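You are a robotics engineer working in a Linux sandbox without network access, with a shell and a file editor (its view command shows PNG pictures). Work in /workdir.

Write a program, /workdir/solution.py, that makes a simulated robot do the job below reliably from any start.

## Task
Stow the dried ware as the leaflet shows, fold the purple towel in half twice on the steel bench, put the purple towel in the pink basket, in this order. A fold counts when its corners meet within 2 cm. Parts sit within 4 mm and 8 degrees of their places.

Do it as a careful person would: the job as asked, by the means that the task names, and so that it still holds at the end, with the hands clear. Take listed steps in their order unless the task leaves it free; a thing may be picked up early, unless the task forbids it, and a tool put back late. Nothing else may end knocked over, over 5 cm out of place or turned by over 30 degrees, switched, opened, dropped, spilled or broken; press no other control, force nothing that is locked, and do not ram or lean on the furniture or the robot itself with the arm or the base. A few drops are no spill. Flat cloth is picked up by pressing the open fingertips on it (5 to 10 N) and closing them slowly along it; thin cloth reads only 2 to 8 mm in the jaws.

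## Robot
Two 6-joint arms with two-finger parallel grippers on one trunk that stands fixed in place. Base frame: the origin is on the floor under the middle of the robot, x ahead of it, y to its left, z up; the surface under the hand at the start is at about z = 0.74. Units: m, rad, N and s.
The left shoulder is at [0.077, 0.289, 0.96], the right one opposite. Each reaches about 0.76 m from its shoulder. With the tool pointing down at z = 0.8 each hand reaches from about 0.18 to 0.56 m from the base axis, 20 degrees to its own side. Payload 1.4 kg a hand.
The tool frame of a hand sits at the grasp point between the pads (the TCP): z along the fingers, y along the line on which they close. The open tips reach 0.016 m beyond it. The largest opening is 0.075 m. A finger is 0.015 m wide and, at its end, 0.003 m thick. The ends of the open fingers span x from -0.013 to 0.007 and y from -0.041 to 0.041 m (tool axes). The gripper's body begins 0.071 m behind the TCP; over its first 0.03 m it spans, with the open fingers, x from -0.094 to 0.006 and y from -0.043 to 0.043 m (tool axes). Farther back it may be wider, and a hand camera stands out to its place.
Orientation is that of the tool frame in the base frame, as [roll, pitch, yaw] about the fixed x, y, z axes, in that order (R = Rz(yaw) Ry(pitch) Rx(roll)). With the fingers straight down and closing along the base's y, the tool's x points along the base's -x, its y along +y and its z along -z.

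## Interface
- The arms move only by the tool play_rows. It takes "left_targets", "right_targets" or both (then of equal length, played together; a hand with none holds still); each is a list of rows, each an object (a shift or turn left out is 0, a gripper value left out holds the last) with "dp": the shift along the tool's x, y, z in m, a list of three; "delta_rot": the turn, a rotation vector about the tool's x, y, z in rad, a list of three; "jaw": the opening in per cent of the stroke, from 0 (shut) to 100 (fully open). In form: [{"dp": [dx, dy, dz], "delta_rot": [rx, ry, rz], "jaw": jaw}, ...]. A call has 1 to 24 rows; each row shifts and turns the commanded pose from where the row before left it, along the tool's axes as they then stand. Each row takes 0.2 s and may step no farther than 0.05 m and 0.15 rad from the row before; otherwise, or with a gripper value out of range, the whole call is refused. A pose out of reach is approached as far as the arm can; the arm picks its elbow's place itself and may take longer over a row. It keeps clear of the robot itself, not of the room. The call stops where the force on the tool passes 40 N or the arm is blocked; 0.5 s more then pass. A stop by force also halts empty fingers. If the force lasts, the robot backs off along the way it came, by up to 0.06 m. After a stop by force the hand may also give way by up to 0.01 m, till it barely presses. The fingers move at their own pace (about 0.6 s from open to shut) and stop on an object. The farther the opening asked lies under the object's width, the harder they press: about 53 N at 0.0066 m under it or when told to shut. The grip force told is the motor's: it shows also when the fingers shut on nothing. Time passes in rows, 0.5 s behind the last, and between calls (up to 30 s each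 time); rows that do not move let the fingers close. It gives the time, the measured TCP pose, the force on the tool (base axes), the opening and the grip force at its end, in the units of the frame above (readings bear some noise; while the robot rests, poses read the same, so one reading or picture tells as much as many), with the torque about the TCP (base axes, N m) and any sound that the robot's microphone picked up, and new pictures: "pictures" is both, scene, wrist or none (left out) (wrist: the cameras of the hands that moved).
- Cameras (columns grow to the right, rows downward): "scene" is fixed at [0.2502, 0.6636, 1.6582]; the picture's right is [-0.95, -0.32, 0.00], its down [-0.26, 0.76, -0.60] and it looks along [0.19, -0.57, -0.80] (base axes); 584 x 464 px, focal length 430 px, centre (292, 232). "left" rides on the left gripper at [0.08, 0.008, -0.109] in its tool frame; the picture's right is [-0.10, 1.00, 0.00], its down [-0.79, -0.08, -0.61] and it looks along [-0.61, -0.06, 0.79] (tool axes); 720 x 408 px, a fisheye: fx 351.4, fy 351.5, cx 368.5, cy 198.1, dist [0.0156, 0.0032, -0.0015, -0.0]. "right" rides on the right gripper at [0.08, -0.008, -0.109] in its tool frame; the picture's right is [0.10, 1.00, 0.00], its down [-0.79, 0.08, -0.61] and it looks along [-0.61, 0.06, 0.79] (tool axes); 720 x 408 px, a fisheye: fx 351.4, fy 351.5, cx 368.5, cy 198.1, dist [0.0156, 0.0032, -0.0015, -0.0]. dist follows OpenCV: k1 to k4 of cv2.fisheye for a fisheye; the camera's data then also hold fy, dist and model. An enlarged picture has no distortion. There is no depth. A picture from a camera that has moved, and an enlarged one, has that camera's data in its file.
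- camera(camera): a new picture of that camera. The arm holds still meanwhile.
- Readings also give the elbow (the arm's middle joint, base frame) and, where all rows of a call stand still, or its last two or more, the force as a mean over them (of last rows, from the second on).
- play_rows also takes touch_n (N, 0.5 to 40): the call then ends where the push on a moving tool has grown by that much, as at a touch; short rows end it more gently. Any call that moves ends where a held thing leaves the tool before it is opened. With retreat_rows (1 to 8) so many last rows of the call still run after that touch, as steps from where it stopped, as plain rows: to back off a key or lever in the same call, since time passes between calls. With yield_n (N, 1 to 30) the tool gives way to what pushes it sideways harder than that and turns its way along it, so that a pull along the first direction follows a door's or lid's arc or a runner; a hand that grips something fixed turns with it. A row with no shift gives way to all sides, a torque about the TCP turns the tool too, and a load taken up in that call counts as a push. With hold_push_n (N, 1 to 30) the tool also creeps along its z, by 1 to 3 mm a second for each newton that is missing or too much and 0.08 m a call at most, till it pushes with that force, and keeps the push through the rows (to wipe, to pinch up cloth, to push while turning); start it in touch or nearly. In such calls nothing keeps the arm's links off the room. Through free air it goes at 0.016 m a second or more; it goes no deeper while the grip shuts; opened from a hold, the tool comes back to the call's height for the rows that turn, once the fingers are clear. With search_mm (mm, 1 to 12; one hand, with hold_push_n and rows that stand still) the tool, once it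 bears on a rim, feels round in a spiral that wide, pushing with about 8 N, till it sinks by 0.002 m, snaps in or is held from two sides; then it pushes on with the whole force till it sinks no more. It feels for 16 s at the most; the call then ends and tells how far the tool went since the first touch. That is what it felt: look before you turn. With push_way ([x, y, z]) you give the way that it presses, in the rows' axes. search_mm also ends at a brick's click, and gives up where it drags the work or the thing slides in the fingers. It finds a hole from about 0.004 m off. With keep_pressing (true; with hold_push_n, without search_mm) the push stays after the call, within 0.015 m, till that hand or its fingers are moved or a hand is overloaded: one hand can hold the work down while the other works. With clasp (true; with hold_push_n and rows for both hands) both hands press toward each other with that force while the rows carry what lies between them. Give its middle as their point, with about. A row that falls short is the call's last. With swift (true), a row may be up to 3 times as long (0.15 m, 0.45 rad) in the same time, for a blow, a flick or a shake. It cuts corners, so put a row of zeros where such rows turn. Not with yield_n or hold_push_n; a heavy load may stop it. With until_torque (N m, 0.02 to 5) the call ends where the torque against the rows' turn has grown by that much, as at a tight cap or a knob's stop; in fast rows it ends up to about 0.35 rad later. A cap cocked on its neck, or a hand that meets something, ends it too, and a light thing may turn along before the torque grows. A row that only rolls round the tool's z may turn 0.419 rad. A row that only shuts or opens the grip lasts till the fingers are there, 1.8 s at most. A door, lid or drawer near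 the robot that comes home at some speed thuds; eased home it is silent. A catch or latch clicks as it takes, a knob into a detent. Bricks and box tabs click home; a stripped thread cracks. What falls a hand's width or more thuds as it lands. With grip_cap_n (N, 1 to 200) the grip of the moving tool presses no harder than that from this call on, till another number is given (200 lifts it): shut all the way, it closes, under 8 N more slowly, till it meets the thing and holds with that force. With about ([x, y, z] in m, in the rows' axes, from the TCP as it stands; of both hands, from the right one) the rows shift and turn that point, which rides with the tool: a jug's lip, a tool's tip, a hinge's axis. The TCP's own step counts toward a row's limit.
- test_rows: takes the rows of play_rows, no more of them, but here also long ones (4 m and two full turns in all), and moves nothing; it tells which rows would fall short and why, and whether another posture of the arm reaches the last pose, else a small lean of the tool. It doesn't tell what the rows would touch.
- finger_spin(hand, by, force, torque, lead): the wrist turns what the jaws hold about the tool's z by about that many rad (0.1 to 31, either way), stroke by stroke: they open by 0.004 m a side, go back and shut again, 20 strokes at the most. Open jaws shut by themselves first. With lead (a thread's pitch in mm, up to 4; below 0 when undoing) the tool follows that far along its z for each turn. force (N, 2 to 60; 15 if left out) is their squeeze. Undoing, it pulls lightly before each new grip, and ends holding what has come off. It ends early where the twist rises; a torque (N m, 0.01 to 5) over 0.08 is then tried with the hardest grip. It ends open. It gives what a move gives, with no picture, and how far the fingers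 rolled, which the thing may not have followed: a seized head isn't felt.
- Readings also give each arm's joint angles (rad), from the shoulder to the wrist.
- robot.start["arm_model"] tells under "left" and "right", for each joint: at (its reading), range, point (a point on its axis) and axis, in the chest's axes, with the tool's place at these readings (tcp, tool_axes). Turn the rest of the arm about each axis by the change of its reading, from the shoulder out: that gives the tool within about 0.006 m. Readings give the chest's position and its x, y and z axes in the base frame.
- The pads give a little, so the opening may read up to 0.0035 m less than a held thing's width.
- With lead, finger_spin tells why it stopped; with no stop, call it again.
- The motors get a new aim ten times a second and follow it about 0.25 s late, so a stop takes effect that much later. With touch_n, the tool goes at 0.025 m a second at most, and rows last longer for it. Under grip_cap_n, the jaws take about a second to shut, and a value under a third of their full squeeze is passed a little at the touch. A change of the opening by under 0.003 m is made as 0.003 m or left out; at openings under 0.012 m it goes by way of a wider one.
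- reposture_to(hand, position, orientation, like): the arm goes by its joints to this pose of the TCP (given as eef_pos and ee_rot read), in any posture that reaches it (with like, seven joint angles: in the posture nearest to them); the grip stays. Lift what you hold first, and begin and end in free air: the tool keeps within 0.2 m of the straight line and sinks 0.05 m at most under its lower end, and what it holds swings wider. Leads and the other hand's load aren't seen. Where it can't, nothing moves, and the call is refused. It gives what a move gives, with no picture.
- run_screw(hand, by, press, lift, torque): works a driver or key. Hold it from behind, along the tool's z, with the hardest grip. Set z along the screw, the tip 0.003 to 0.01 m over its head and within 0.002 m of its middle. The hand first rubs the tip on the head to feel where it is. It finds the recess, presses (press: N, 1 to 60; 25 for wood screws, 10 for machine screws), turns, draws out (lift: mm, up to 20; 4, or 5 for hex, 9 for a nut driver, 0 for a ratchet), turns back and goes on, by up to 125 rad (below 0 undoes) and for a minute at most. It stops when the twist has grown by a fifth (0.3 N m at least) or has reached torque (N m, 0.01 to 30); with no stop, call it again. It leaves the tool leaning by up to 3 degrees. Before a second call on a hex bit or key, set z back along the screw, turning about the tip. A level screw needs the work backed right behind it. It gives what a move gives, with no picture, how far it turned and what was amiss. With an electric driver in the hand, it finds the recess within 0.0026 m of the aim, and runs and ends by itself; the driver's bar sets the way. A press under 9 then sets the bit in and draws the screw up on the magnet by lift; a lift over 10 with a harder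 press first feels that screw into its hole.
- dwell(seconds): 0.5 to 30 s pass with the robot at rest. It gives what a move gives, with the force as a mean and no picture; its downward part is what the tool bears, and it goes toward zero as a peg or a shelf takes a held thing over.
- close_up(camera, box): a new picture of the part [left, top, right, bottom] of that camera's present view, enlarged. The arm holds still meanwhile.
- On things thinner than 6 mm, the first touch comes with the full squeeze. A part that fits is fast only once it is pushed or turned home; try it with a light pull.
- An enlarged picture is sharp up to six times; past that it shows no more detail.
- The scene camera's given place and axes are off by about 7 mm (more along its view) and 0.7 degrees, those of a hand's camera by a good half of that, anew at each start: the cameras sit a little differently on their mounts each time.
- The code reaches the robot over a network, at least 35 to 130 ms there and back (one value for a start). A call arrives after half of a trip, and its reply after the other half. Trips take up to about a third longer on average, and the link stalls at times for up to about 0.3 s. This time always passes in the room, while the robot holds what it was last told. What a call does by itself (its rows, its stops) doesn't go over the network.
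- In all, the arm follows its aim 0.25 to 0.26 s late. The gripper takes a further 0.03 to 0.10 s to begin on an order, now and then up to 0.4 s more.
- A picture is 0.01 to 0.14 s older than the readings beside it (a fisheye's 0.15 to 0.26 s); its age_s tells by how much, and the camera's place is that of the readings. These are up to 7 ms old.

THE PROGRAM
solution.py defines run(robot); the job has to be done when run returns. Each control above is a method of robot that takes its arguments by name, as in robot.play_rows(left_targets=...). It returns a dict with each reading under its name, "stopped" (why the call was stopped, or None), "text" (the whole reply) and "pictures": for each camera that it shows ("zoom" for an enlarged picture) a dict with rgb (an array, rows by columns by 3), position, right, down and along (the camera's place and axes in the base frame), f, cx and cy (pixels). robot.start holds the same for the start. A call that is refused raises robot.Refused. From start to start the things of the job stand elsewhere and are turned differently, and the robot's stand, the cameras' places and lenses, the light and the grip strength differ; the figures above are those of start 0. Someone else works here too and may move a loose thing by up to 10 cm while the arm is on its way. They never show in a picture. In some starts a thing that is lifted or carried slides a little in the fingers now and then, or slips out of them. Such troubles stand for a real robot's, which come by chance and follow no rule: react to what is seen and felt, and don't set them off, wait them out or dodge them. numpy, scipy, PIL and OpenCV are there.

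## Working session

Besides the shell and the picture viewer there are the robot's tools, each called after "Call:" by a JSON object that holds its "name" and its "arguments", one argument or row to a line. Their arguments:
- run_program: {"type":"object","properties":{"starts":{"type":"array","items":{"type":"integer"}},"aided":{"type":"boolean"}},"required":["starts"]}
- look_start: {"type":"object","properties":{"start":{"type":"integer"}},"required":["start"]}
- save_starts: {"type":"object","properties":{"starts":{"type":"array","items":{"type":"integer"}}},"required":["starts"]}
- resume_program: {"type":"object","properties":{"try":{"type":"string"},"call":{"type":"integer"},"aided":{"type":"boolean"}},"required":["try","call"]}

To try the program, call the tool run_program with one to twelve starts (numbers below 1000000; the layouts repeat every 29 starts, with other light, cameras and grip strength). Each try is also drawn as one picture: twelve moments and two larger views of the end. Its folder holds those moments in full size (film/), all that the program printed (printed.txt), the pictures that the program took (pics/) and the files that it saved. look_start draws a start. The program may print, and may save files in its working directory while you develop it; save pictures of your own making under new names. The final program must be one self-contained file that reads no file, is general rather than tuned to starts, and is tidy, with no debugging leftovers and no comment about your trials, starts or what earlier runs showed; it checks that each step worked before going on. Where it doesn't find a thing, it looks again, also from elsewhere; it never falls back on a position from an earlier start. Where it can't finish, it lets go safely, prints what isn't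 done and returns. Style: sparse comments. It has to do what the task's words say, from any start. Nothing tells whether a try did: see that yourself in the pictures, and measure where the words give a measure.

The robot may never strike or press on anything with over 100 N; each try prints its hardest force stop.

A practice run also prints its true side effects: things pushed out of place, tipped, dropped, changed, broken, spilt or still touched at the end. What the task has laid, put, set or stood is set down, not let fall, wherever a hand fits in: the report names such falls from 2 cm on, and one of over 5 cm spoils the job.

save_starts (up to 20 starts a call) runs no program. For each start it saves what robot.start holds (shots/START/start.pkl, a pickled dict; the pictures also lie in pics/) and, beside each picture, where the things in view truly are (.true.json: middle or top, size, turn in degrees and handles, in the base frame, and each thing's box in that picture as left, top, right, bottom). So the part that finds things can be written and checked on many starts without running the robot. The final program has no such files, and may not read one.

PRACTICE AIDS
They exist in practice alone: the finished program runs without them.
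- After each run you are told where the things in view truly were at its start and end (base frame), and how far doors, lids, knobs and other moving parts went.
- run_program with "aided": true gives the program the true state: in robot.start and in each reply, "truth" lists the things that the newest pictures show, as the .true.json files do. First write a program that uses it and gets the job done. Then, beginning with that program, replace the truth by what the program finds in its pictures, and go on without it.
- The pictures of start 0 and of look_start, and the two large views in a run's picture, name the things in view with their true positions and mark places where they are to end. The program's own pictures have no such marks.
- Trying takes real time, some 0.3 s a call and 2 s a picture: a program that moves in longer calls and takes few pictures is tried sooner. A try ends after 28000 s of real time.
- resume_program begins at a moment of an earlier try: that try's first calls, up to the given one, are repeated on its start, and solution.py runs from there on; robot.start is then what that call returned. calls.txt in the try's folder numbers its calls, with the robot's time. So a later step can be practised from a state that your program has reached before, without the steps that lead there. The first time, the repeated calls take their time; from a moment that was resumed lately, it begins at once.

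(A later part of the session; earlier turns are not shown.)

Call:
{"name": "run_program", "arguments": {
  "starts": [0,4,6,9,2],
  "aided": true
}}

```text
start 0: the program ran to its end; ended at 179 s after 89 calls; force stops 0; side effects: none; picture: runs/033_start0/film.png
truly, at the start (base frame, m): ware stand middle [0.595, -0.131, 0.881], turned -90.0 degrees; large nesting basin middle [0.422, -0.582, 0.773], turned -90.0 degrees; small nesting basin middle [0.265, -0.445, 0.77], turned -90.0 degrees; blue-rimmed rice bowl middle [0.35, 0.26, 0.771], turned -90.0 degrees; blue-rimmed rice bowl middle [0.239, 0.361, 0.771], turned -90.0 degrees; blue-rimmed rice bowl middle [0.239, 0.159, 0.771], turned -90.0 degrees; blue-rimmed rice bowl middle [0.461, 0.361, 0.771], turned -90.0 degrees; blue-rimmed rice bowl middle [0.461, 0.159, 0.771], turned -90.0 degrees; blue-rimmed rice bowl middle [0.24, -0.618, 0.771], turned -90.0 degrees; short ladle middle [0.579, -0.52, 0.753], turned -90.0 degrees; short ladle middle [0.635, -0.56, 0.753], turned 90.0 degrees; short ladle middle [0.691, -0.52, 0.753], turned -90.0 degrees; purple towel middle [0.312, -0.138, 0.755], its own corners [[0.365, -0.178, 0.741], [0.337, -0.082, 0.741], [0.228, -0.046, 0.742], [0.27, -0.294, 0.745]], 45% lying open; steel bench top [0.57, -0.33, 0.74], turned -90.0 degrees; ware basket top [0.621, 0.234, 0.744], turned -90.0 degrees; blue draining tray middle [0.35, -0.52, 0.745], turned -90.0 degrees
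truly, at the end (base frame, m): ware stand middle [0.595, -0.131, 0.881], turned -90.0 degrees; large nesting basin middle [0.422, -0.582, 0.773], turned -90.0 degrees; small nesting basin middle [0.265, -0.445, 0.77], turned -90.0 degrees; blue-rimmed rice bowl middle [0.35, 0.26, 0.771], turned -90.0 degrees; blue-rimmed rice bowl middle [0.239, 0.361, 0.771], turned -90.0 degrees; blue-rimmed rice bowl middle [0.239, 0.159, 0.771], turned -90.0 degrees; blue-rimmed rice bowl middle [0.461, 0.361, 0.771], turned -90.0 degrees; blue-rimmed rice bowl middle [0.461, 0.159, 0.771], turned -90.0 degrees; blue-rimmed rice bowl middle [0.24, -0.618, 0.771], turned -90.0 degrees; short ladle middle [0.579, -0.52, 0.753], turned -90.0 degrees; short ladle middle [0.635, -0.56, 0.753], turned 90.0 degrees; short ladle middle [0.691, -0.52, 0.753], turned -90.0 degrees; purple towel middle [0.346, -0.083, 0.75], its own corners [[0.428, -0.076, 0.741], [0.44, -0.096, 0.748], [0.444, -0.099, 0.744], [0.434, -0.08, 0.745]], 27% lying open; steel bench top [0.57, -0.33, 0.74], turned -90.0 degrees; ware basket top [0.621, 0.234, 0.744], turned -90.0 degrees; blue draining tray middle [0.35, 0.26, 0.745], turned -90.0 degrees

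start 4: the program ran to its end; ended at 182 s after 89 calls; force stops 0; side effects: none; picture: runs/033_start4/film.png
truly, at the start (base frame, m): ware stand middle [0.595, -0.181, 0.881], turned -90.0 degrees; large nesting basin middle [0.422, -0.632, 0.773], turned -90.0 degrees; small nesting basin middle [0.265, -0.495, 0.77], turned -90.0 degrees; blue-rimmed rice bowl middle [0.35, 0.21, 0.771], turned -90.0 degrees; blue-rimmed rice bowl middle [0.239, 0.311, 0.771], turned -90.0 degrees; blue-rimmed rice bowl middle [0.239, 0.109, 0.771], turned -90.0 degrees; blue-rimmed rice bowl middle [0.461, 0.311, 0.771], turned -90.0 degrees; blue-rimmed rice bowl middle [0.461, 0.109, 0.771], turned -90.0 degrees; blue-rimmed rice bowl middle [0.24, -0.668, 0.771], turned -90.0 degrees; short ladle middle [0.579, -0.57, 0.753], turned -90.0 degrees; short ladle middle [0.635, -0.61, 0.753], turned 90.0 degrees; short ladle middle [0.691, -0.57, 0.753], turned -90.0 degrees; purple towel middle [0.312, -0.188, 0.755], its own corners [[0.365, -0.228, 0.741], [0.337, -0.132, 0.741], [0.228, -0.096, 0.742], [0.27, -0.344, 0.745]], 45% lying open; steel bench top [0.57, -0.38, 0.74], turned -90.0 degrees; ware basket top [0.642, 0.174, 0.744], turned -92.0 degrees; blue draining tray middle [0.35, -0.57, 0.745], turned -90.0 degrees
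truly, at the end (base frame, m): ware stand middle [0.595, -0.181, 0.881], turned -90.0 degrees; large nesting basin middle [0.422, -0.632, 0.773], turned -90.0 degrees; small nesting basin middle [0.265, -0.495, 0.77], turned -90.0 degrees; blue-rimmed rice bowl middle [0.35, 0.21, 0.771], turned -90.0 degrees; blue-rimmed rice bowl middle [0.239, 0.311, 0.771], turned -90.0 degrees; blue-rimmed rice bowl middle [0.239, 0.109, 0.771], turned -90.0 degrees; blue-rimmed rice bowl middle [0.461, 0.311, 0.771], turned -90.0 degrees; blue-rimmed rice bowl middle [0.461, 0.109, 0.771], turned -90.0 degrees; blue-rimmed rice bowl middle [0.24, -0.668, 0.771], turned -90.0 degrees; short ladle middle [0.579, -0.57, 0.753], turned -90.0 degrees; short ladle middle [0.635, -0.61, 0.753], turned 90.0 degrees; short ladle middle [0.691, -0.57, 0.753], turned -90.0 degrees; purple towel middle [0.367, -0.074, 0.753], its own corners [[0.44, -0.053, 0.741], [0.451, -0.089, 0.745], [0.462, -0.082, 0.741], [0.446, -0.056, 0.746]], 26% lying open; steel bench top [0.57, -0.38, 0.74], turned -90.0 degrees; ware basket top [0.642, 0.174, 0.744], turned -92.0 degrees; blue draining tray middle [0.35, 0.21, 0.745], turned -90.0 degrees

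start 6: the program ran to its end; ended at 112 s after 61 calls; force stops 0; side effects: none; picture: runs/033_start6/film.png
truly, at the start (base frame, m): ware stand middle [0.645, -0.031, 0.881], turned -90.0 degrees; large nesting basin middle [0.472, -0.482, 0.773], turned -90.0 degrees; small nesting basin middle [0.315, -0.345, 0.77], turned -90.0 degrees; blue-rimmed rice bowl middle [0.4, 0.36, 0.771], turned -90.0 degrees; blue-rimmed rice bowl middle [0.289, 0.461, 0.771], turned -90.0 degrees; blue-rimmed rice bowl middle [0.289, 0.259, 0.771], turned -90.0 degrees; blue-rimmed rice bowl middle [0.511, 0.461, 0.771], turned -90.0 degrees; blue-rimmed rice bowl middle [0.511, 0.259, 0.771], turned -90.0 degrees; blue-rimmed rice bowl middle [0.29, -0.518, 0.771], turned -90.0 degrees; short ladle middle [0.648, -0.424, 0.753], turned -87.0 degrees; short ladle middle [0.706, -0.461, 0.753], turned 93.0 degrees; short ladle middle [0.76, -0.417, 0.753], turned -87.0 degrees; purple towel middle [0.362, -0.038, 0.755], its own corners [[0.415, -0.078, 0.741], [0.387, 0.018, 0.741], [0.278, 0.054, 0.742], [0.32, -0.194, 0.745]], 45% lying open; steel bench top [0.62, -0.23, 0.74], turned -90.0 degrees; ware basket top [0.689, 0.322, 0.744], turned -91.0 degrees; blue draining tray middle [0.4, 0.36, 0.745], turned -90.0 degrees
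truly, at the end (base frame, m): ware stand middle [0.645, -0.031, 0.881], turned -90.0 degrees; large nesting basin middle [0.472, -0.482, 0.773], turned -90.0 degrees; small nesting basin middle [0.315, -0.345, 0.77], turned -90.0 degrees; blue-rimmed rice bowl middle [0.4, 0.36, 0.771], turned -90.0 degrees; blue-rimmed rice bowl middle [0.289, 0.461, 0.771], turned -90.0 degrees; blue-rimmed rice bowl middle [0.289, 0.259, 0.771], turned -90.0 degrees; blue-rimmed rice bowl middle [0.511, 0.461, 0.771], turned -90.0 degrees; blue-rimmed rice bowl middle [0.511, 0.259, 0.771], turned -90.0 degrees; blue-rimmed rice bowl middle [0.29, -0.518, 0.771], turned -90.0 degrees; short ladle middle [0.648, -0.424, 0.753], turned -87.0 degrees; short ladle middle [0.706, -0.461, 0.753], turned 93.0 degrees; short ladle middle [0.76, -0.417, 0.753], turned -87.0 degrees; purple towel middle [0.417, -0.13, 0.749], its own corners [[0.467, -0.23, 0.742], [0.489, 0.021, 0.76], [0.454, -0.232, 0.766], [0.464, -0.235, 0.75]], 37% lying open; steel bench top [0.62, -0.23, 0.74], turned -90.0 degrees; ware basket top [0.689, 0.322, 0.744], turned -91.0 degrees; blue draining tray middle [0.4, -0.42, 0.745], turned -90.0 degrees

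start 9: the program ran to its end; ended at 211 s after 112 calls; force stops 0; side effects: none; picture: runs/033_start9/film.png
truly, at the start (base frame, m): ware stand middle [0.645, -0.13, 0.881], turned -90.0 degrees; large nesting basin middle [0.472, -0.582, 0.773], turned -90.0 degrees; small nesting basin middle [0.315, -0.445, 0.77], turned -90.0 degrees; blue-rimmed rice bowl middle [0.4, 0.26, 0.771], turned -90.0 degrees; blue-rimmed rice bowl middle [0.289, 0.361, 0.771], turned -90.0 degrees; blue-rimmed rice bowl middle [0.289, 0.159, 0.771], turned -90.0 degrees; blue-rimmed rice bowl middle [0.511, 0.361, 0.771], turned -90.0 degrees; blue-rimmed rice bowl middle [0.511, 0.159, 0.771], turned -90.0 degrees; blue-rimmed rice bowl middle [0.29, -0.618, 0.771], turned -90.0 degrees; short ladle middle [0.629, -0.519, 0.753], turned -90.0 degrees; short ladle middle [0.685, -0.56, 0.753], turned 90.0 degrees; short ladle middle [0.741, -0.519, 0.753], turned -90.0 degrees; purple towel middle [0.362, -0.137, 0.755], its own corners [[0.415, -0.177, 0.741], [0.387, -0.081, 0.741], [0.278, -0.046, 0.742], [0.32, -0.294, 0.745]], 45% lying open; steel bench top [0.62, -0.33, 0.74], turned -90.0 degrees; ware basket top [0.671, 0.234, 0.744], turned -90.0 degrees; blue draining tray middle [0.4, 0.26, 0.745], turned -90.0 degrees
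truly, at the end (base frame, m): ware stand middle [0.645, -0.13, 0.881], turned -90.0 degrees; large nesting basin middle [0.472, -0.582, 0.773], turned -90.0 degrees; small nesting basin middle [0.315, -0.445, 0.77], turned -90.0 degrees; blue-rimmed rice bowl middle [0.4, 0.26, 0.771], turned -90.0 degrees; blue-rimmed rice bowl middle [0.289, 0.361, 0.771], turned -90.0 degrees; blue-rimmed rice bowl middle [0.289, 0.159, 0.771], turned -90.0 degrees; blue-rimmed rice bowl middle [0.511, 0.361, 0.771], turned -90.0 degrees; blue-rimmed rice bowl middle [0.511, 0.159, 0.771], turned -90.0 degrees; blue-rimmed rice bowl middle [0.29, -0.618, 0.771], turned -90.0 degrees; short ladle middle [0.629, -0.519, 0.753], turned -90.0 degrees; short ladle middle [0.685, -0.56, 0.753], turned 90.0 degrees; short ladle middle [0.741, -0.519, 0.753], turned -90.0 degrees; purple towel middle [0.339, -0.069, 0.748], its own corners [[0.432, -0.115, 0.741], [0.331, 0.088, 0.749], [0.423, -0.156, 0.761], [0.439, -0.118, 0.749]], 37% lying open; steel bench top [0.62, -0.33, 0.74], turned -90.0 degrees; ware basket top [0.671, 0.234, 0.744], turned -90.0 degrees; blue draining tray middle [0.4, -0.52, 0.745], turned -90.0 degrees

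start 2: the program ran to its end; ended at 134 s after 73 calls; force stops 0; side effects: none; picture: runs/033_start2/film.png
truly, at the start (base frame, m): ware stand middle [0.595, -0.08, 0.881], turned -90.0 degrees; large nesting basin middle [0.422, -0.532, 0.773], turned -90.0 degrees; small nesting basin middle [0.265, -0.395, 0.77], turned -90.0 degrees; blue-rimmed rice bowl middle [0.35, 0.31, 0.771], turned -90.0 degrees; blue-rimmed rice bowl middle [0.239, 0.411, 0.771], turned -90.0 degrees; blue-rimmed rice bowl middle [0.239, 0.209, 0.771], turned -90.0 degrees; blue-rimmed rice bowl middle [0.461, 0.411, 0.771], turned -90.0 degrees; blue-rimmed rice bowl middle [0.461, 0.209, 0.771], turned -90.0 degrees; blue-rimmed rice bowl middle [0.24, -0.568, 0.771], turned -90.0 degrees; short ladle middle [0.593, -0.46, 0.753], turned -91.0 degrees; short ladle middle [0.649, -0.502, 0.753], turned 89.0 degrees; short ladle middle [0.705, -0.462, 0.753], turned -91.0 degrees; purple towel middle [0.312, -0.087, 0.755], its own corners [[0.365, -0.127, 0.741], [0.337, -0.032, 0.741], [0.228, 0.004, 0.742], [0.27, -0.244, 0.745]], 45% lying open; steel bench top [0.57, -0.28, 0.74], turned -90.0 degrees; ware basket top [0.621, 0.284, 0.744], turned -90.0 degrees; blue draining tray middle [0.35, -0.47, 0.745], turned -90.0 degrees
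truly, at the end (base frame, m): ware stand middle [0.595, -0.08, 0.881], turned -90.0 degrees; large nesting basin middle [0.422, -0.532, 0.773], turned -90.0 degrees; small nesting basin middle [0.265, -0.395, 0.77], turned -90.0 degrees; blue-rimmed rice bowl middle [0.35, 0.31, 0.771], turned -90.0 degrees; blue-rimmed rice bowl middle [0.239, 0.411, 0.771], turned -90.0 degrees; blue-rimmed rice bowl middle [0.239, 0.209, 0.771], turned -90.0 degrees; blue-rimmed rice bowl middle [0.461, 0.411, 0.771], turned -90.0 degrees; blue-rimmed rice bowl middle [0.461, 0.209, 0.771], turned -90.0 degrees; blue-rimmed rice bowl middle [0.24, -0.568, 0.771], turned -90.0 degrees; short ladle middle [0.593, -0.46, 0.753], turned -91.0 degrees; short ladle middle [0.649, -0.502, 0.753], turned 89.0 degrees; short ladle middle [0.705, -0.462, 0.753], turned -91.0 degrees; purple towel middle [0.334, -0.092, 0.749], its own corners [[0.426, -0.144, 0.742], [0.324, 0.064, 0.751], [0.427, -0.161, 0.752], [0.44, -0.131, 0.747]], 37% lying open; steel bench top [0.57, -0.28, 0.74], turned -90.0 degrees; ware basket top [0.621, 0.284, 0.744], turned -90.0 degrees; blue draining tray middle [0.35, -0.47, 0.745], turned -90.0 degrees
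```

```bash
cd /workdir; for s in 0 4 6 9 2; do echo "== $s"; cut -c1-150 runs/033_start$s/log.txt; done
```

```text
== 0
checkpoint room 15
  30.2 see 358 -174 1 | 330 -78 1 | 221 -42 2 | 263 -290 5 open 0.45 top 54 gap 0.0 0.0
   GAPS 
   box [ 0.2862 -0.1642  0.74  ] 93 0.24370765686035156 0.19796593487262726 fill 0.655
   hems [1.11, 10.61]
   pinches [(30, 12, 2.77), (-20, 12, 0.35)]
slide [ 0.2832 -0.156   0.743 ] [ 0.3417 -0.0865  0.743 ] -9.652824688388193 0.0 right -60 0
  42.9   pressed 361 -172 1 | 334 -75 1 | 218 -42 2 | 266 -290 4 open 0.45 top 39 gap 0.0 74.9
  53.1 see 415 -118 1 | 399 -20 1 | 275 22 2 | 315 -231 5 open 0.46 top 46 gap 0.0 0.0
   GAPS 
   box [ 0.3467 -0.1062  0.74  ] 89 0.2465871274471283 0.20694789290428162 fill 0.650
   hems [1.11, 10.49]
   pinches [(0, 12, 0.0), (-10, 12, 0.08)]
   hover [-0.   0.5  0. ]
   hover [0.  0.6 0. ]
  69.6 pinched 413 -121 1 | 399 -21 1 | 292 9 1 | 324 -228 3 open 0.43 top 48 gap 2.7 2.7
  71.2   carried 409 -125 1 | 402 -23 1 | 282 16 24 | 317 -230 28 open 0.44 top 47 gap 2.7 2.7
  73.8   carried 459 -160 2 | 402 -52 1 | 374 29 181 | 390 -231 186 open 0.28 top 199 gap 2.7 2.7
  76.8   carried 479 -223 39 | 450 25 40 | 464 42 282 | 458 -231 288 open 0.12 top 304 gap 2.7 2.7
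  81.9   carried 407 -234 2 | 409 41 1 | 235 44 110 | 229 -232 115 open 0.65 top 128 gap 2.7 2.7
   far [0.4099 0.0411 0.743 ] [ 0.4069 -0.2324  0.743 ] 0.44 0.45 0.27352551404069647
  86.1   carried 401 -235 2 | 404 43 1 | 381 40 8 | 371 -236 11 open 0.50 top 24 gap 2.7 2.7
  95.0 see 404 -234 2 | 406 41 1 | 413 39 11 | 411 -238 11 open 0.52 top 15 gap 0.0 0.0
   GAPS AD(7 -4 9) BC(7 -2 10)
   box [ 0.3449 -0.0972  0.74  ] 90 0.2787197530269623 0.14061769843101501 fill 0.970
   fold2 [0.4145 0.0373 0.743 ] [ 0.4132 -0.2365  0.743 ] -0.2772750855389443 0
   hover [14.3  1.6  0. ]
 116.5 pinched 409 -223 1 | 419 22 1 | 424 20 8 | 417 -225 10 open 0.47 top 22 gap 0.0 7.0
 120.3   carried 409 -223 1 | 409 -88 98 | 416 -93 103 | 417 -225 10 open 0.30 top 118 gap 0.0 7.0
   target [13.   5.3  0. ]
 124.3   carried 408 -222 1 | 396 -195 22 | 404 -201 26 | 417 -224 6 open 0.23 top 49 gap 0.0 5.9
 133.4 see 408 -223 1 | 405 -242 10 | 410 -250 6 | 417 -225 4 open 0.28 top 26 gap 0.0 0.0
   GAPS AB(-3 -19 9) AC(2 -27 5) AD(9 -2 3) BC(5 -8 -4) BD(12 17 -6) CD(7 25 -2)
   box [ 0.3484 -0.1723  0.74  ] 87 0.14428307116031647 0.14347529411315918 fill 0.948
   stow [ 0.3484 -0.1723  0.748 ] -93.37742614754757 36 0 0.05388740826409316
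 159.4 pinched 390 -240 1 | 387 -257 8 | 390 -263 5 | 395 -242 4 open 0.19 top 46 gap 9.4 0.0
 162.1   carried 358 -208 25 | 378 -226 54 | 373 -233 42 | 362 -212 30 open 0.14 top 107 gap 9.0 0.0
 165.1   carried 382 -99 27 | 410 -92 60 | 412 -101 48 | 387 -99 33 open 0.14 top 111 gap 9.0 0.0
 167.7   carried 408 -94 1 | 415 -117 9 | 424 -116 4 | 411 -99 4 open 0.18 top 46 gap 9.0 0.0
 178.4 see 422 -74 1 | 434 -94 8 | 438 -97 4 | 428 -78 5 open 0.27 top 27 gap 0.0 0.0
   GAPS AB(12 -20 7) AC(16 -23 3) AD(6 -4 4) BC(4 -3 -4) BD(-6 16 -3) CD(-10 19 1)
   box [ 0.341  -0.0832  0.74  ] 129 0.14453183114528656 0.1376648247241974 fill 0.925
wall 343.98151206970215 cpu 20.643223525
== 4
checkpoint room 15
  31.4 see 361 -220 1 | 333 -124 1 | 224 -88 2 | 266 -336 5 open 0.45 top 54 gap 0.0 0.0
   GAPS 
   box [ 0.2907 -0.2132  0.74  ] 94 0.24299368262290955 0.1969934105873108 fill 0.656
   hems [1.33, 11.06]
   pinches [(30, 12, 2.16), (-20, 12, 0.54)]
slide [ 0.2876 -0.2054  0.743 ] [ 0.3412 -0.1262  0.743 ] -10.190565611071804 0.0 right -60 0
  44.3   pressed 368 -218 1 | 336 -122 1 | 220 -88 2 | 273 -338 4 open 0.46 top 41 gap 0.0 74.8
  54.7 see 421 -150 1 | 398 -53 1 | 255 -16 2 | 328 -270 5 open 0.49 top 45 gap 0.0 0.0
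   GAPS 
   box [ 0.3511 -0.1432  0.74  ] 93 0.25054144859313965 0.20551152527332306 fill 0.671
   hems [1.13, 2.51, 3.5]
   pinches [(0, 12, 0.0), (-10, 12, 0.22)]
   hover [-1.  -0.8  0. ]
   hover [-0.5 -0.2  0. ]
  71.1 pinched 418 -153 1 | 399 -53 1 | 270 -21 2 | 337 -265 3 open 0.45 top 48 gap 2.7 2.7
  72.7   carried 416 -156 1 | 401 -55 1 | 262 -17 23 | 330 -266 29 open 0.46 top 48 gap 2.7 2.7
  75.2   carried 454 -178 1 | 399 -65 1 | 368 7 182 | 397 -255 186 open 0.26 top 199 gap 2.7 2.7
  78.2   carried 483 -233 42 | 450 11 39 | 466 36 281 | 457 -235 289 open 0.13 top 306 gap 2.7 2.4
  83.3   carried 409 -242 2 | 417 33 1 | 238 40 108 | 231 -235 114 open 0.66 top 128 gap 2.7 2.7
   far [0.4169 0.0282 0.743 ] [ 0.4107 -0.2442  0.743 ] 0.48 0.64 0.2724745397330835
  87.5   carried 404 -241 2 | 426 28 1 | 387 31 6 | 373 -245 10 open 0.48 top 24 gap 2.7 2.7
  96.5 see 410 -241 1 | 427 30 1 | 438 25 11 | 417 -248 10 open 0.51 top 15 gap 0.0 0.0
   GAPS AD(7 -7 9) BC(11 -5 10)
   box [ 0.3588 -0.1063  0.74  ] 86 0.27802255749702454 0.141996368765831 fill 0.960
   fold2 [0.4383 0.0198 0.743 ] [ 0.4204 -0.2491  0.743 ] -3.7537994385628255 0
   hover [12.5  1.2  0. ]
 118.2 pinched 412 -235 1 | 434 22 1 | 447 17 2 | 420 -239 10 open 0.49 top 18 gap 0.0 5.1
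 122.0   carried 408 -240 1 | 417 -92 96 | 430 -108 93 | 417 -244 10 open 0.34 top 112 gap 0.0 2.7
   target [ 5.  -1.5  0. ]
 126.0   carried 408 -240 1 | 400 -204 29 | 412 -215 18 | 418 -244 6 open 0.24 top 47 gap 0.0 2.7
 135.6 see 414 -233 1 | 403 -260 5 | 411 -267 2 | 424 -237 6 open 0.29 top 28 gap 0.0 0.0
   GAPS AB(-11 -27 4) AC(-3 -34 1) AD(10 -4 5) BC(8 -7 -3) BD(21 23 1) CD(13 30 4)
   box [ 0.3557 -0.1896  0.74  ] 175 0.1475011557340622 0.14669296145439148 fill 0.936
   stow [ 0.3557 -0.1896  0.748 ] -94.79431915300722 34 0 0
 153.5 pinched 404 -245 1 | 398 -265 6 | 406 -273 3 | 414 -249 6 open 0.21 top 39 gap 8.6 0.0
 156.1   carried 372 -209 16 | 378 -238 45 | 378 -243 29 | 377 -215 19 open 0.14 top 110 gap 8.4 0.0
 159.1   carried 384 -95 19 | 413 -108 52 | 416 -111 36 | 393 -96 23 open 0.14 top 114 gap 8.4 0.0
 161.8   carried 417 -72 1 | 426 -96 7 | 437 -92 5 | 423 -76 6 open 0.20 top 45 gap 8.4 0.0
 181.7 see 436 -46 1 | 447 -82 5 | 458 -75 1 | 442 -49 6 open 0.26 top 41 gap 0.0 0.0
   GAPS AB(11 -36 4) AC(22 -29 0) AD(6 -3 5) BC(11 7 -4) BD(-5 33 1) CD(-16 26 5)
   box [ 0.364  -0.0822  0.74  ] 51 0.1430024355649948 0.1424361765384674 fill 0.848
wall 354.16199684143066 cpu 21.638388587
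== 6
checkpoint room 15
  30.3 see 407 -77 1 | 379 19 1 | 270 55 2 | 312 -193 5 open 0.45 top 54 gap 0.0 0.0
   GAPS 
   box [ 0.3358 -0.068   0.74  ] 93 0.24399954080581665 0.19772900640964508 fill 0.657
   hems [1.15, 4.87, 9.11]
   pinches [(0, 12, 0.0), (0, 12, 0.02)]
   hover [-1.8  0.1  0. ]
   hover [0.6 1.5 0. ]
  47.5 pinched 405 -78 1 | 378 19 1 | 283 44 1 | 322 -183 4 open 0.42 top 54 gap 2.9 2.9
  49.1   carried 402 -82 1 | 381 18 1 | 277 50 25 | 315 -187 30 open 0.42 top 54 gap 2.6 2.9
  51.5   carried 457 -147 1 | 403 -36 1 | 397 46 182 | 414 -207 185 open 0.24 top 197 gap 2.6 2.6
  54.7   carried 529 -219 39 | 498 31 41 | 513 45 282 | 510 -221 288 open 0.13 top 302 gap 2.6 2.6
  59.6   carried 455 -232 2 | 460 42 1 | 285 47 108 | 280 -222 112 open 0.69 top 124 gap 2.6 2.6
   far [0.4607 0.0377 0.743 ] [ 0.4552 -0.2372  0.743 ] 0.66 0.32 0.2749587208556201
  63.7   carried 453 -231 2 | 467 38 1 | 431 38 6 | 421 -234 10 open 0.50 top 24 gap 2.6 2.6
  72.4 see 459 -231 2 | 468 40 1 | 484 30 9 | 456 -239 10 open 0.52 top 17 gap 0.0 0.0
   GAPS AD(-3 -8 8) BC(16 -10 8)
   box [ 0.4008 -0.0959  0.74  ] 85 0.2815204858779907 0.140625 fill 0.956
   fold2 [0.4827 0.0233 0.743 ] [ 0.4588 -0.2387  0.743 ] -5.298301696862054 0
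   hover [11.4  4.6  0. ]
  94.1 pinched 459 -230 2 | 472 21 1 | 490 10 1 | 456 -235 10 open 0.49 top 16 gap 0.0 2.1
  97.9   carried 459 -230 2 | 479 34 1 | 469 -104 92 | 456 -235 10 open 0.45 top 105 gap 0.0 2.1
   target [ 5.  -1.4  0. ]
 101.8   carried 459 -230 2 | 482 20 19 | 446 -211 17 | 456 -235 10 open 0.37 top 31 gap 0.0 2.1
 111.5 see 459 -230 2 | 481 21 20 | 446 -232 26 | 456 -235 10 open 0.37 top 31 gap 0.0 0.0
   GAPS AC(-13 -2 24) AD(-3 -5 8) CD(10 -3 -16)
   box [ 0.4018 -0.1043  0.74  ] 85 0.2539456784725189 0.1382719725370407 fill 0.744
   hems [16.11, 21.11]
END the towel could not be folded , 1.0]]
wall 208.85701990127563 cpu 16.653872873
== 9
checkpoint room 15
  31.2 see 406 -176 1 | 378 -80 1 | 269 -45 2 | 311 -293 5 open 0.45 top 54 gap 0.0 0.0
   GAPS 
   box [ 0.3355 -0.1676  0.74  ] 93 0.24329395592212677 0.19833524525165558 fill 0.655
   hems [1.17, 3.02, 3.51]
   pinches [(0, 12, 0.0), (-20, 12, 0.39)]
   hover [-1.5  0.4  0. ]
   hover [-0.5 -0.3  0. ]
  47.4 pinched 405 -179 1 | 379 -81 1 | 284 -56 2 | 318 -289 6 open 0.40 top 54 gap 2.8 2.4
  49.0   carried 403 -182 1 | 381 -82 1 | 277 -48 21 | 308 -291 31 open 0.41 top 54 gap 2.8 2.4
  51.6   carried 442 -198 1 | 386 -89 1 | 398 -4 182 | 407 -265 188 open 0.20 top 197 gap 2.8 2.4
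  54.9   carried 533 -223 39 | 495 24 42 | 511 41 282 | 503 -230 288 open 0.11 top 301 gap 2.4 2.4
  59.9   carried 456 -233 2 | 457 41 1 | 286 44 108 | 274 -230 115 open 0.63 top 125 gap 2.8 2.4
   far [0.4566 0.0367 0.743 ] [ 0.4552 -0.2342  0.743 ] 0.49 0.37 0.2709500801830853
  64.3   carried 451 -235 2 | 466 37 1 | 430 37 6 | 417 -238 12 open 0.49 top 22 gap 2.8 2.4
  73.2 see 456 -235 2 | 467 37 1 | 483 29 10 | 459 -243 10 open 0.51 top 17 gap 0.0 0.0
   GAPS AD(3 -8 8) BC(16 -8 9)
   box [ 0.402  -0.0975  0.74  ] 85 0.2793194055557251 0.14121964573860168 fill 0.963
   fold2 [0.4839 0.0232 0.743 ] [ 0.4605 -0.2414  0.743 ] -4.86817169197967 0
   hover [10.7  4.1  0. ]
  90.4 pinched 455 -236 1 | 480 18 1 | 497 14 4 | 457 -244 10 open 0.50 top 22 gap 0.0 0.0
  94.2   carried 455 -236 1 | 478 35 1 | 495 24 5 | 457 -244 10 open 0.52 top 17 gap 0.0 0.0
   AGAIN the towel is not in the fingers
 100.9 see 455 -236 1 | 478 35 1 | 495 24 5 | 457 -244 10 open 0.52 top 17 gap 0.0 0.0
   GAPS AD(2 -8 9) BC(17 -11 4)
   box [ 0.4068 -0.0977  0.74  ] 82 0.2789651155471802 0.1417418122291565 fill 0.960
   fold2 [0.4941 0.0198 0.743 ] [ 0.4585 -0.2428  0.743 ] -7.885429382406348 0
   hover [1.5 1.9 0. ]
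   STOP play_rows stopped in row 11 (right hand): the held thing left the tool; the commanded pose is now the measured one
 120.7 pinched 460 -225 1 | 497 41 1 | 494 11 23 | 463 -232 10 open 0.50 top 23 gap 0.0 2.4
 124.6   carried 460 -225 1 | 495 47 1 | 468 -107 114 | 463 -232 9 open 0.44 top 114 gap 0.0 2.0
   target [11.3  5.8  0. ]
 128.5   carried 459 -224 1 | 517 -9 6 | 438 -218 32 | 462 -231 9 open 0.36 top 40 gap 0.0 2.0
 137.8 see 460 -225 1 | 517 -9 7 | 430 -251 23 | 464 -232 9 open 0.37 top 33 gap 0.0 0.0
   GAPS AC(-30 -26 22) AD(4 -7 8) CD(34 19 -14)
   box [ 0.4175 -0.1086  0.74  ] 76 0.24275457859039307 0.14742067456245422 fill 0.703
   hems [3.71, 4.49, 6.3]
   pinches [(10, 12, 10.07), (0, 12, 0.0)]
slide [ 0.4195 -0.1269  0.743 ] [ 0.309  -0.0762  0.743 ] 43.29108810330564 0.0 right -75 0
 152.6   pressed 464 -224 1 | 519 -4 8 | 434 -248 27 | 468 -231 9 open 0.37 top 36 gap 0.0 74.8
 162.3 see 414 -113 1 | 310 88 9 | 407 -153 24 | 421 -116 9 open 0.37 top 34 gap 0.0 0.0
   GAPS AC(-7 -40 23) AD(7 -3 8) CD(14 37 -15)
   box [ 0.3027 -0.0529  0.74  ] 118 0.2396787852048874 0.1445702314376831 fill 0.727
   hems [2.94, 7.97, 16.55]
   pinches [(-30, 12, 0.73), (10, 12, 10.27)]
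slide [ 0.3171 -0.0655  0.743 ] [ 0.3305 -0.0723  0.743 ] -77.72085729203116 0.0 left -75 0
 173.5   pressed 414 -113 1 | 307 86 11 | 407 -154 23 | 421 -116 9 open 0.36 top 33 gap 75.2 0.0
 190.5 see 308 -175 1 | 475 -20 7 | 266 -177 20 | 307 -183 9 open 0.37 top 32 gap 0.0 0.0
   GAPS AC(-42 -2 19) AD(-1 -8 8) CD(41 -6 -11)
   box [ 0.3348 -0.0565  0.74  ] 44 0.24731355905532837 0.13728246092796326 fill 0.719
   hems [3.76, 4.64, 6.16]
   pinches [(-10, 12, 10.09), (30, 2, 1.36)]
slide [ 0.3304 -0.0699  0.743 ] [ 0.3313 -0.0761  0.743 ] 75.29014034943 0.0 left -135 0
 203.8   pressed 312 -173 1 | 477 -17 9 | 271 -174 25 | 311 -181 9 open 0.37 top 34 gap 75.2 0.0
END the towel could not be folded , 1.0]]
wall 358.354371547699 cpu 25.821363365
== 2
checkpoint room 15
  29.5 see 372 -125 1 | 344 -30 1 | 235 6 2 | 277 -242 5 open 0.45 top 54 gap 0.0 0.0
   GAPS 
   box [ 0.3003 -0.116   0.74  ] 93 0.24374809861183167 0.19687235355377197 fill 0.654
   hems [1.06, 2.61, 3.37]
   pinches [(30, 12, 0.73), (-10, 12, 0.08)]
   hover [-1.5  0.9  0. ]
   hover [0.2 0.1 0. ]
  50.5 pinched 370 -128 1 | 344 -29 1 | 237 5 4 | 284 -236 2 open 0.40 top 54 gap 4.3 2.5
  52.1   carried 366 -132 1 | 348 -31 1 | 231 11 27 | 276 -240 28 open 0.39 top 54 gap 4.3 2.5
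  54.8   carried 373 -185 1 | 353 -55 1 | 352 35 185 | 376 -236 185 open 0.16 top 199 gap 4.0 2.5
  58.0   carried 491 -218 38 | 454 24 42 | 475 50 277 | 471 -223 284 open 0.09 top 301 gap 2.8 2.5
  63.0   carried 428 -229 2 | 422 46 3 | 247 52 106 | 240 -223 112 open 0.66 top 127 gap 2.8 2.5
   far [0.4239 0.0446 0.743 ] [ 0.4291 -0.228   0.743 ] 0.26 0.59 0.2725728594104609
  67.1   carried 432 -229 2 | 430 47 3 | 397 49 5 | 390 -226 6 open 0.47 top 21 gap 2.8 2.5
  75.8 see 434 -228 2 | 430 48 2 | 454 45 4 | 453 -225 7 open 0.52 top 16 gap 0.0 0.0
   GAPS AD(19 3 5) BC(24 -3 2)
   box [ 0.3815 -0.0914  0.74  ] 91 0.2766769528388977 0.14589592814445496 fill 0.965
   fold2 [0.4528 0.0419 0.743 ] [ 0.4551 -0.2231  0.743 ] 0.7316373585747288 0
   hover [6.2 1.7 0. ]
  93.0 pinched 435 -221 2 | 439 34 1 | 463 29 2 | 454 -219 7 open 0.50 top 17 gap 0.0 2.5
  96.7   carried 435 -222 2 | 447 50 3 | 452 -86 91 | 455 -219 7 open 0.44 top 115 gap 0.0 2.5
   target [6.3 2.4 0. ]
 100.5   carried 435 -222 2 | 470 4 8 | 437 -192 17 | 454 -219 8 open 0.36 top 44 gap 0.0 2.5
 109.6 see 437 -222 2 | 469 8 10 | 429 -236 12 | 456 -219 7 open 0.36 top 32 gap 0.0 0.0
   GAPS AC(-8 -14 10) AD(19 3 5) CD(27 17 -5)
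   box [ 0.3894 -0.1092  0.74  ] 87 0.23787075281143188 0.14608904719352722 fill 0.734
   hems [3.82, 4.81, 7.09]
   pinches [(10, 12, 9.84), (0, 12, 0.0)]
slide [ 0.3923 -0.1276  0.743 ] [ 0.3323 -0.1068  0.743 ] 34.87989358581049 0.0 right -75 0
 123.9   pressed 450 -210 2 | 476 20 7 | 442 -224 13 | 469 -207 7 open 0.37 top 31 gap 0.0 74.7
 133.2 see 433 -142 2 | 331 66 11 | 434 -159 12 | 447 -129 7 open 0.37 top 31 gap 0.0 0.0
   GAPS AC(1 -17 10) AD(14 13 5) CD(13 30 -5)
   box [ 0.3304 -0.0763  0.74  ] 121 0.23937445878982544 0.14152729511260986 fill 0.750
   hems [15.98, 20.56]
END the towel could not be folded , 1.0]]
wall 247.30111742019653 cpu 19.709160936
```

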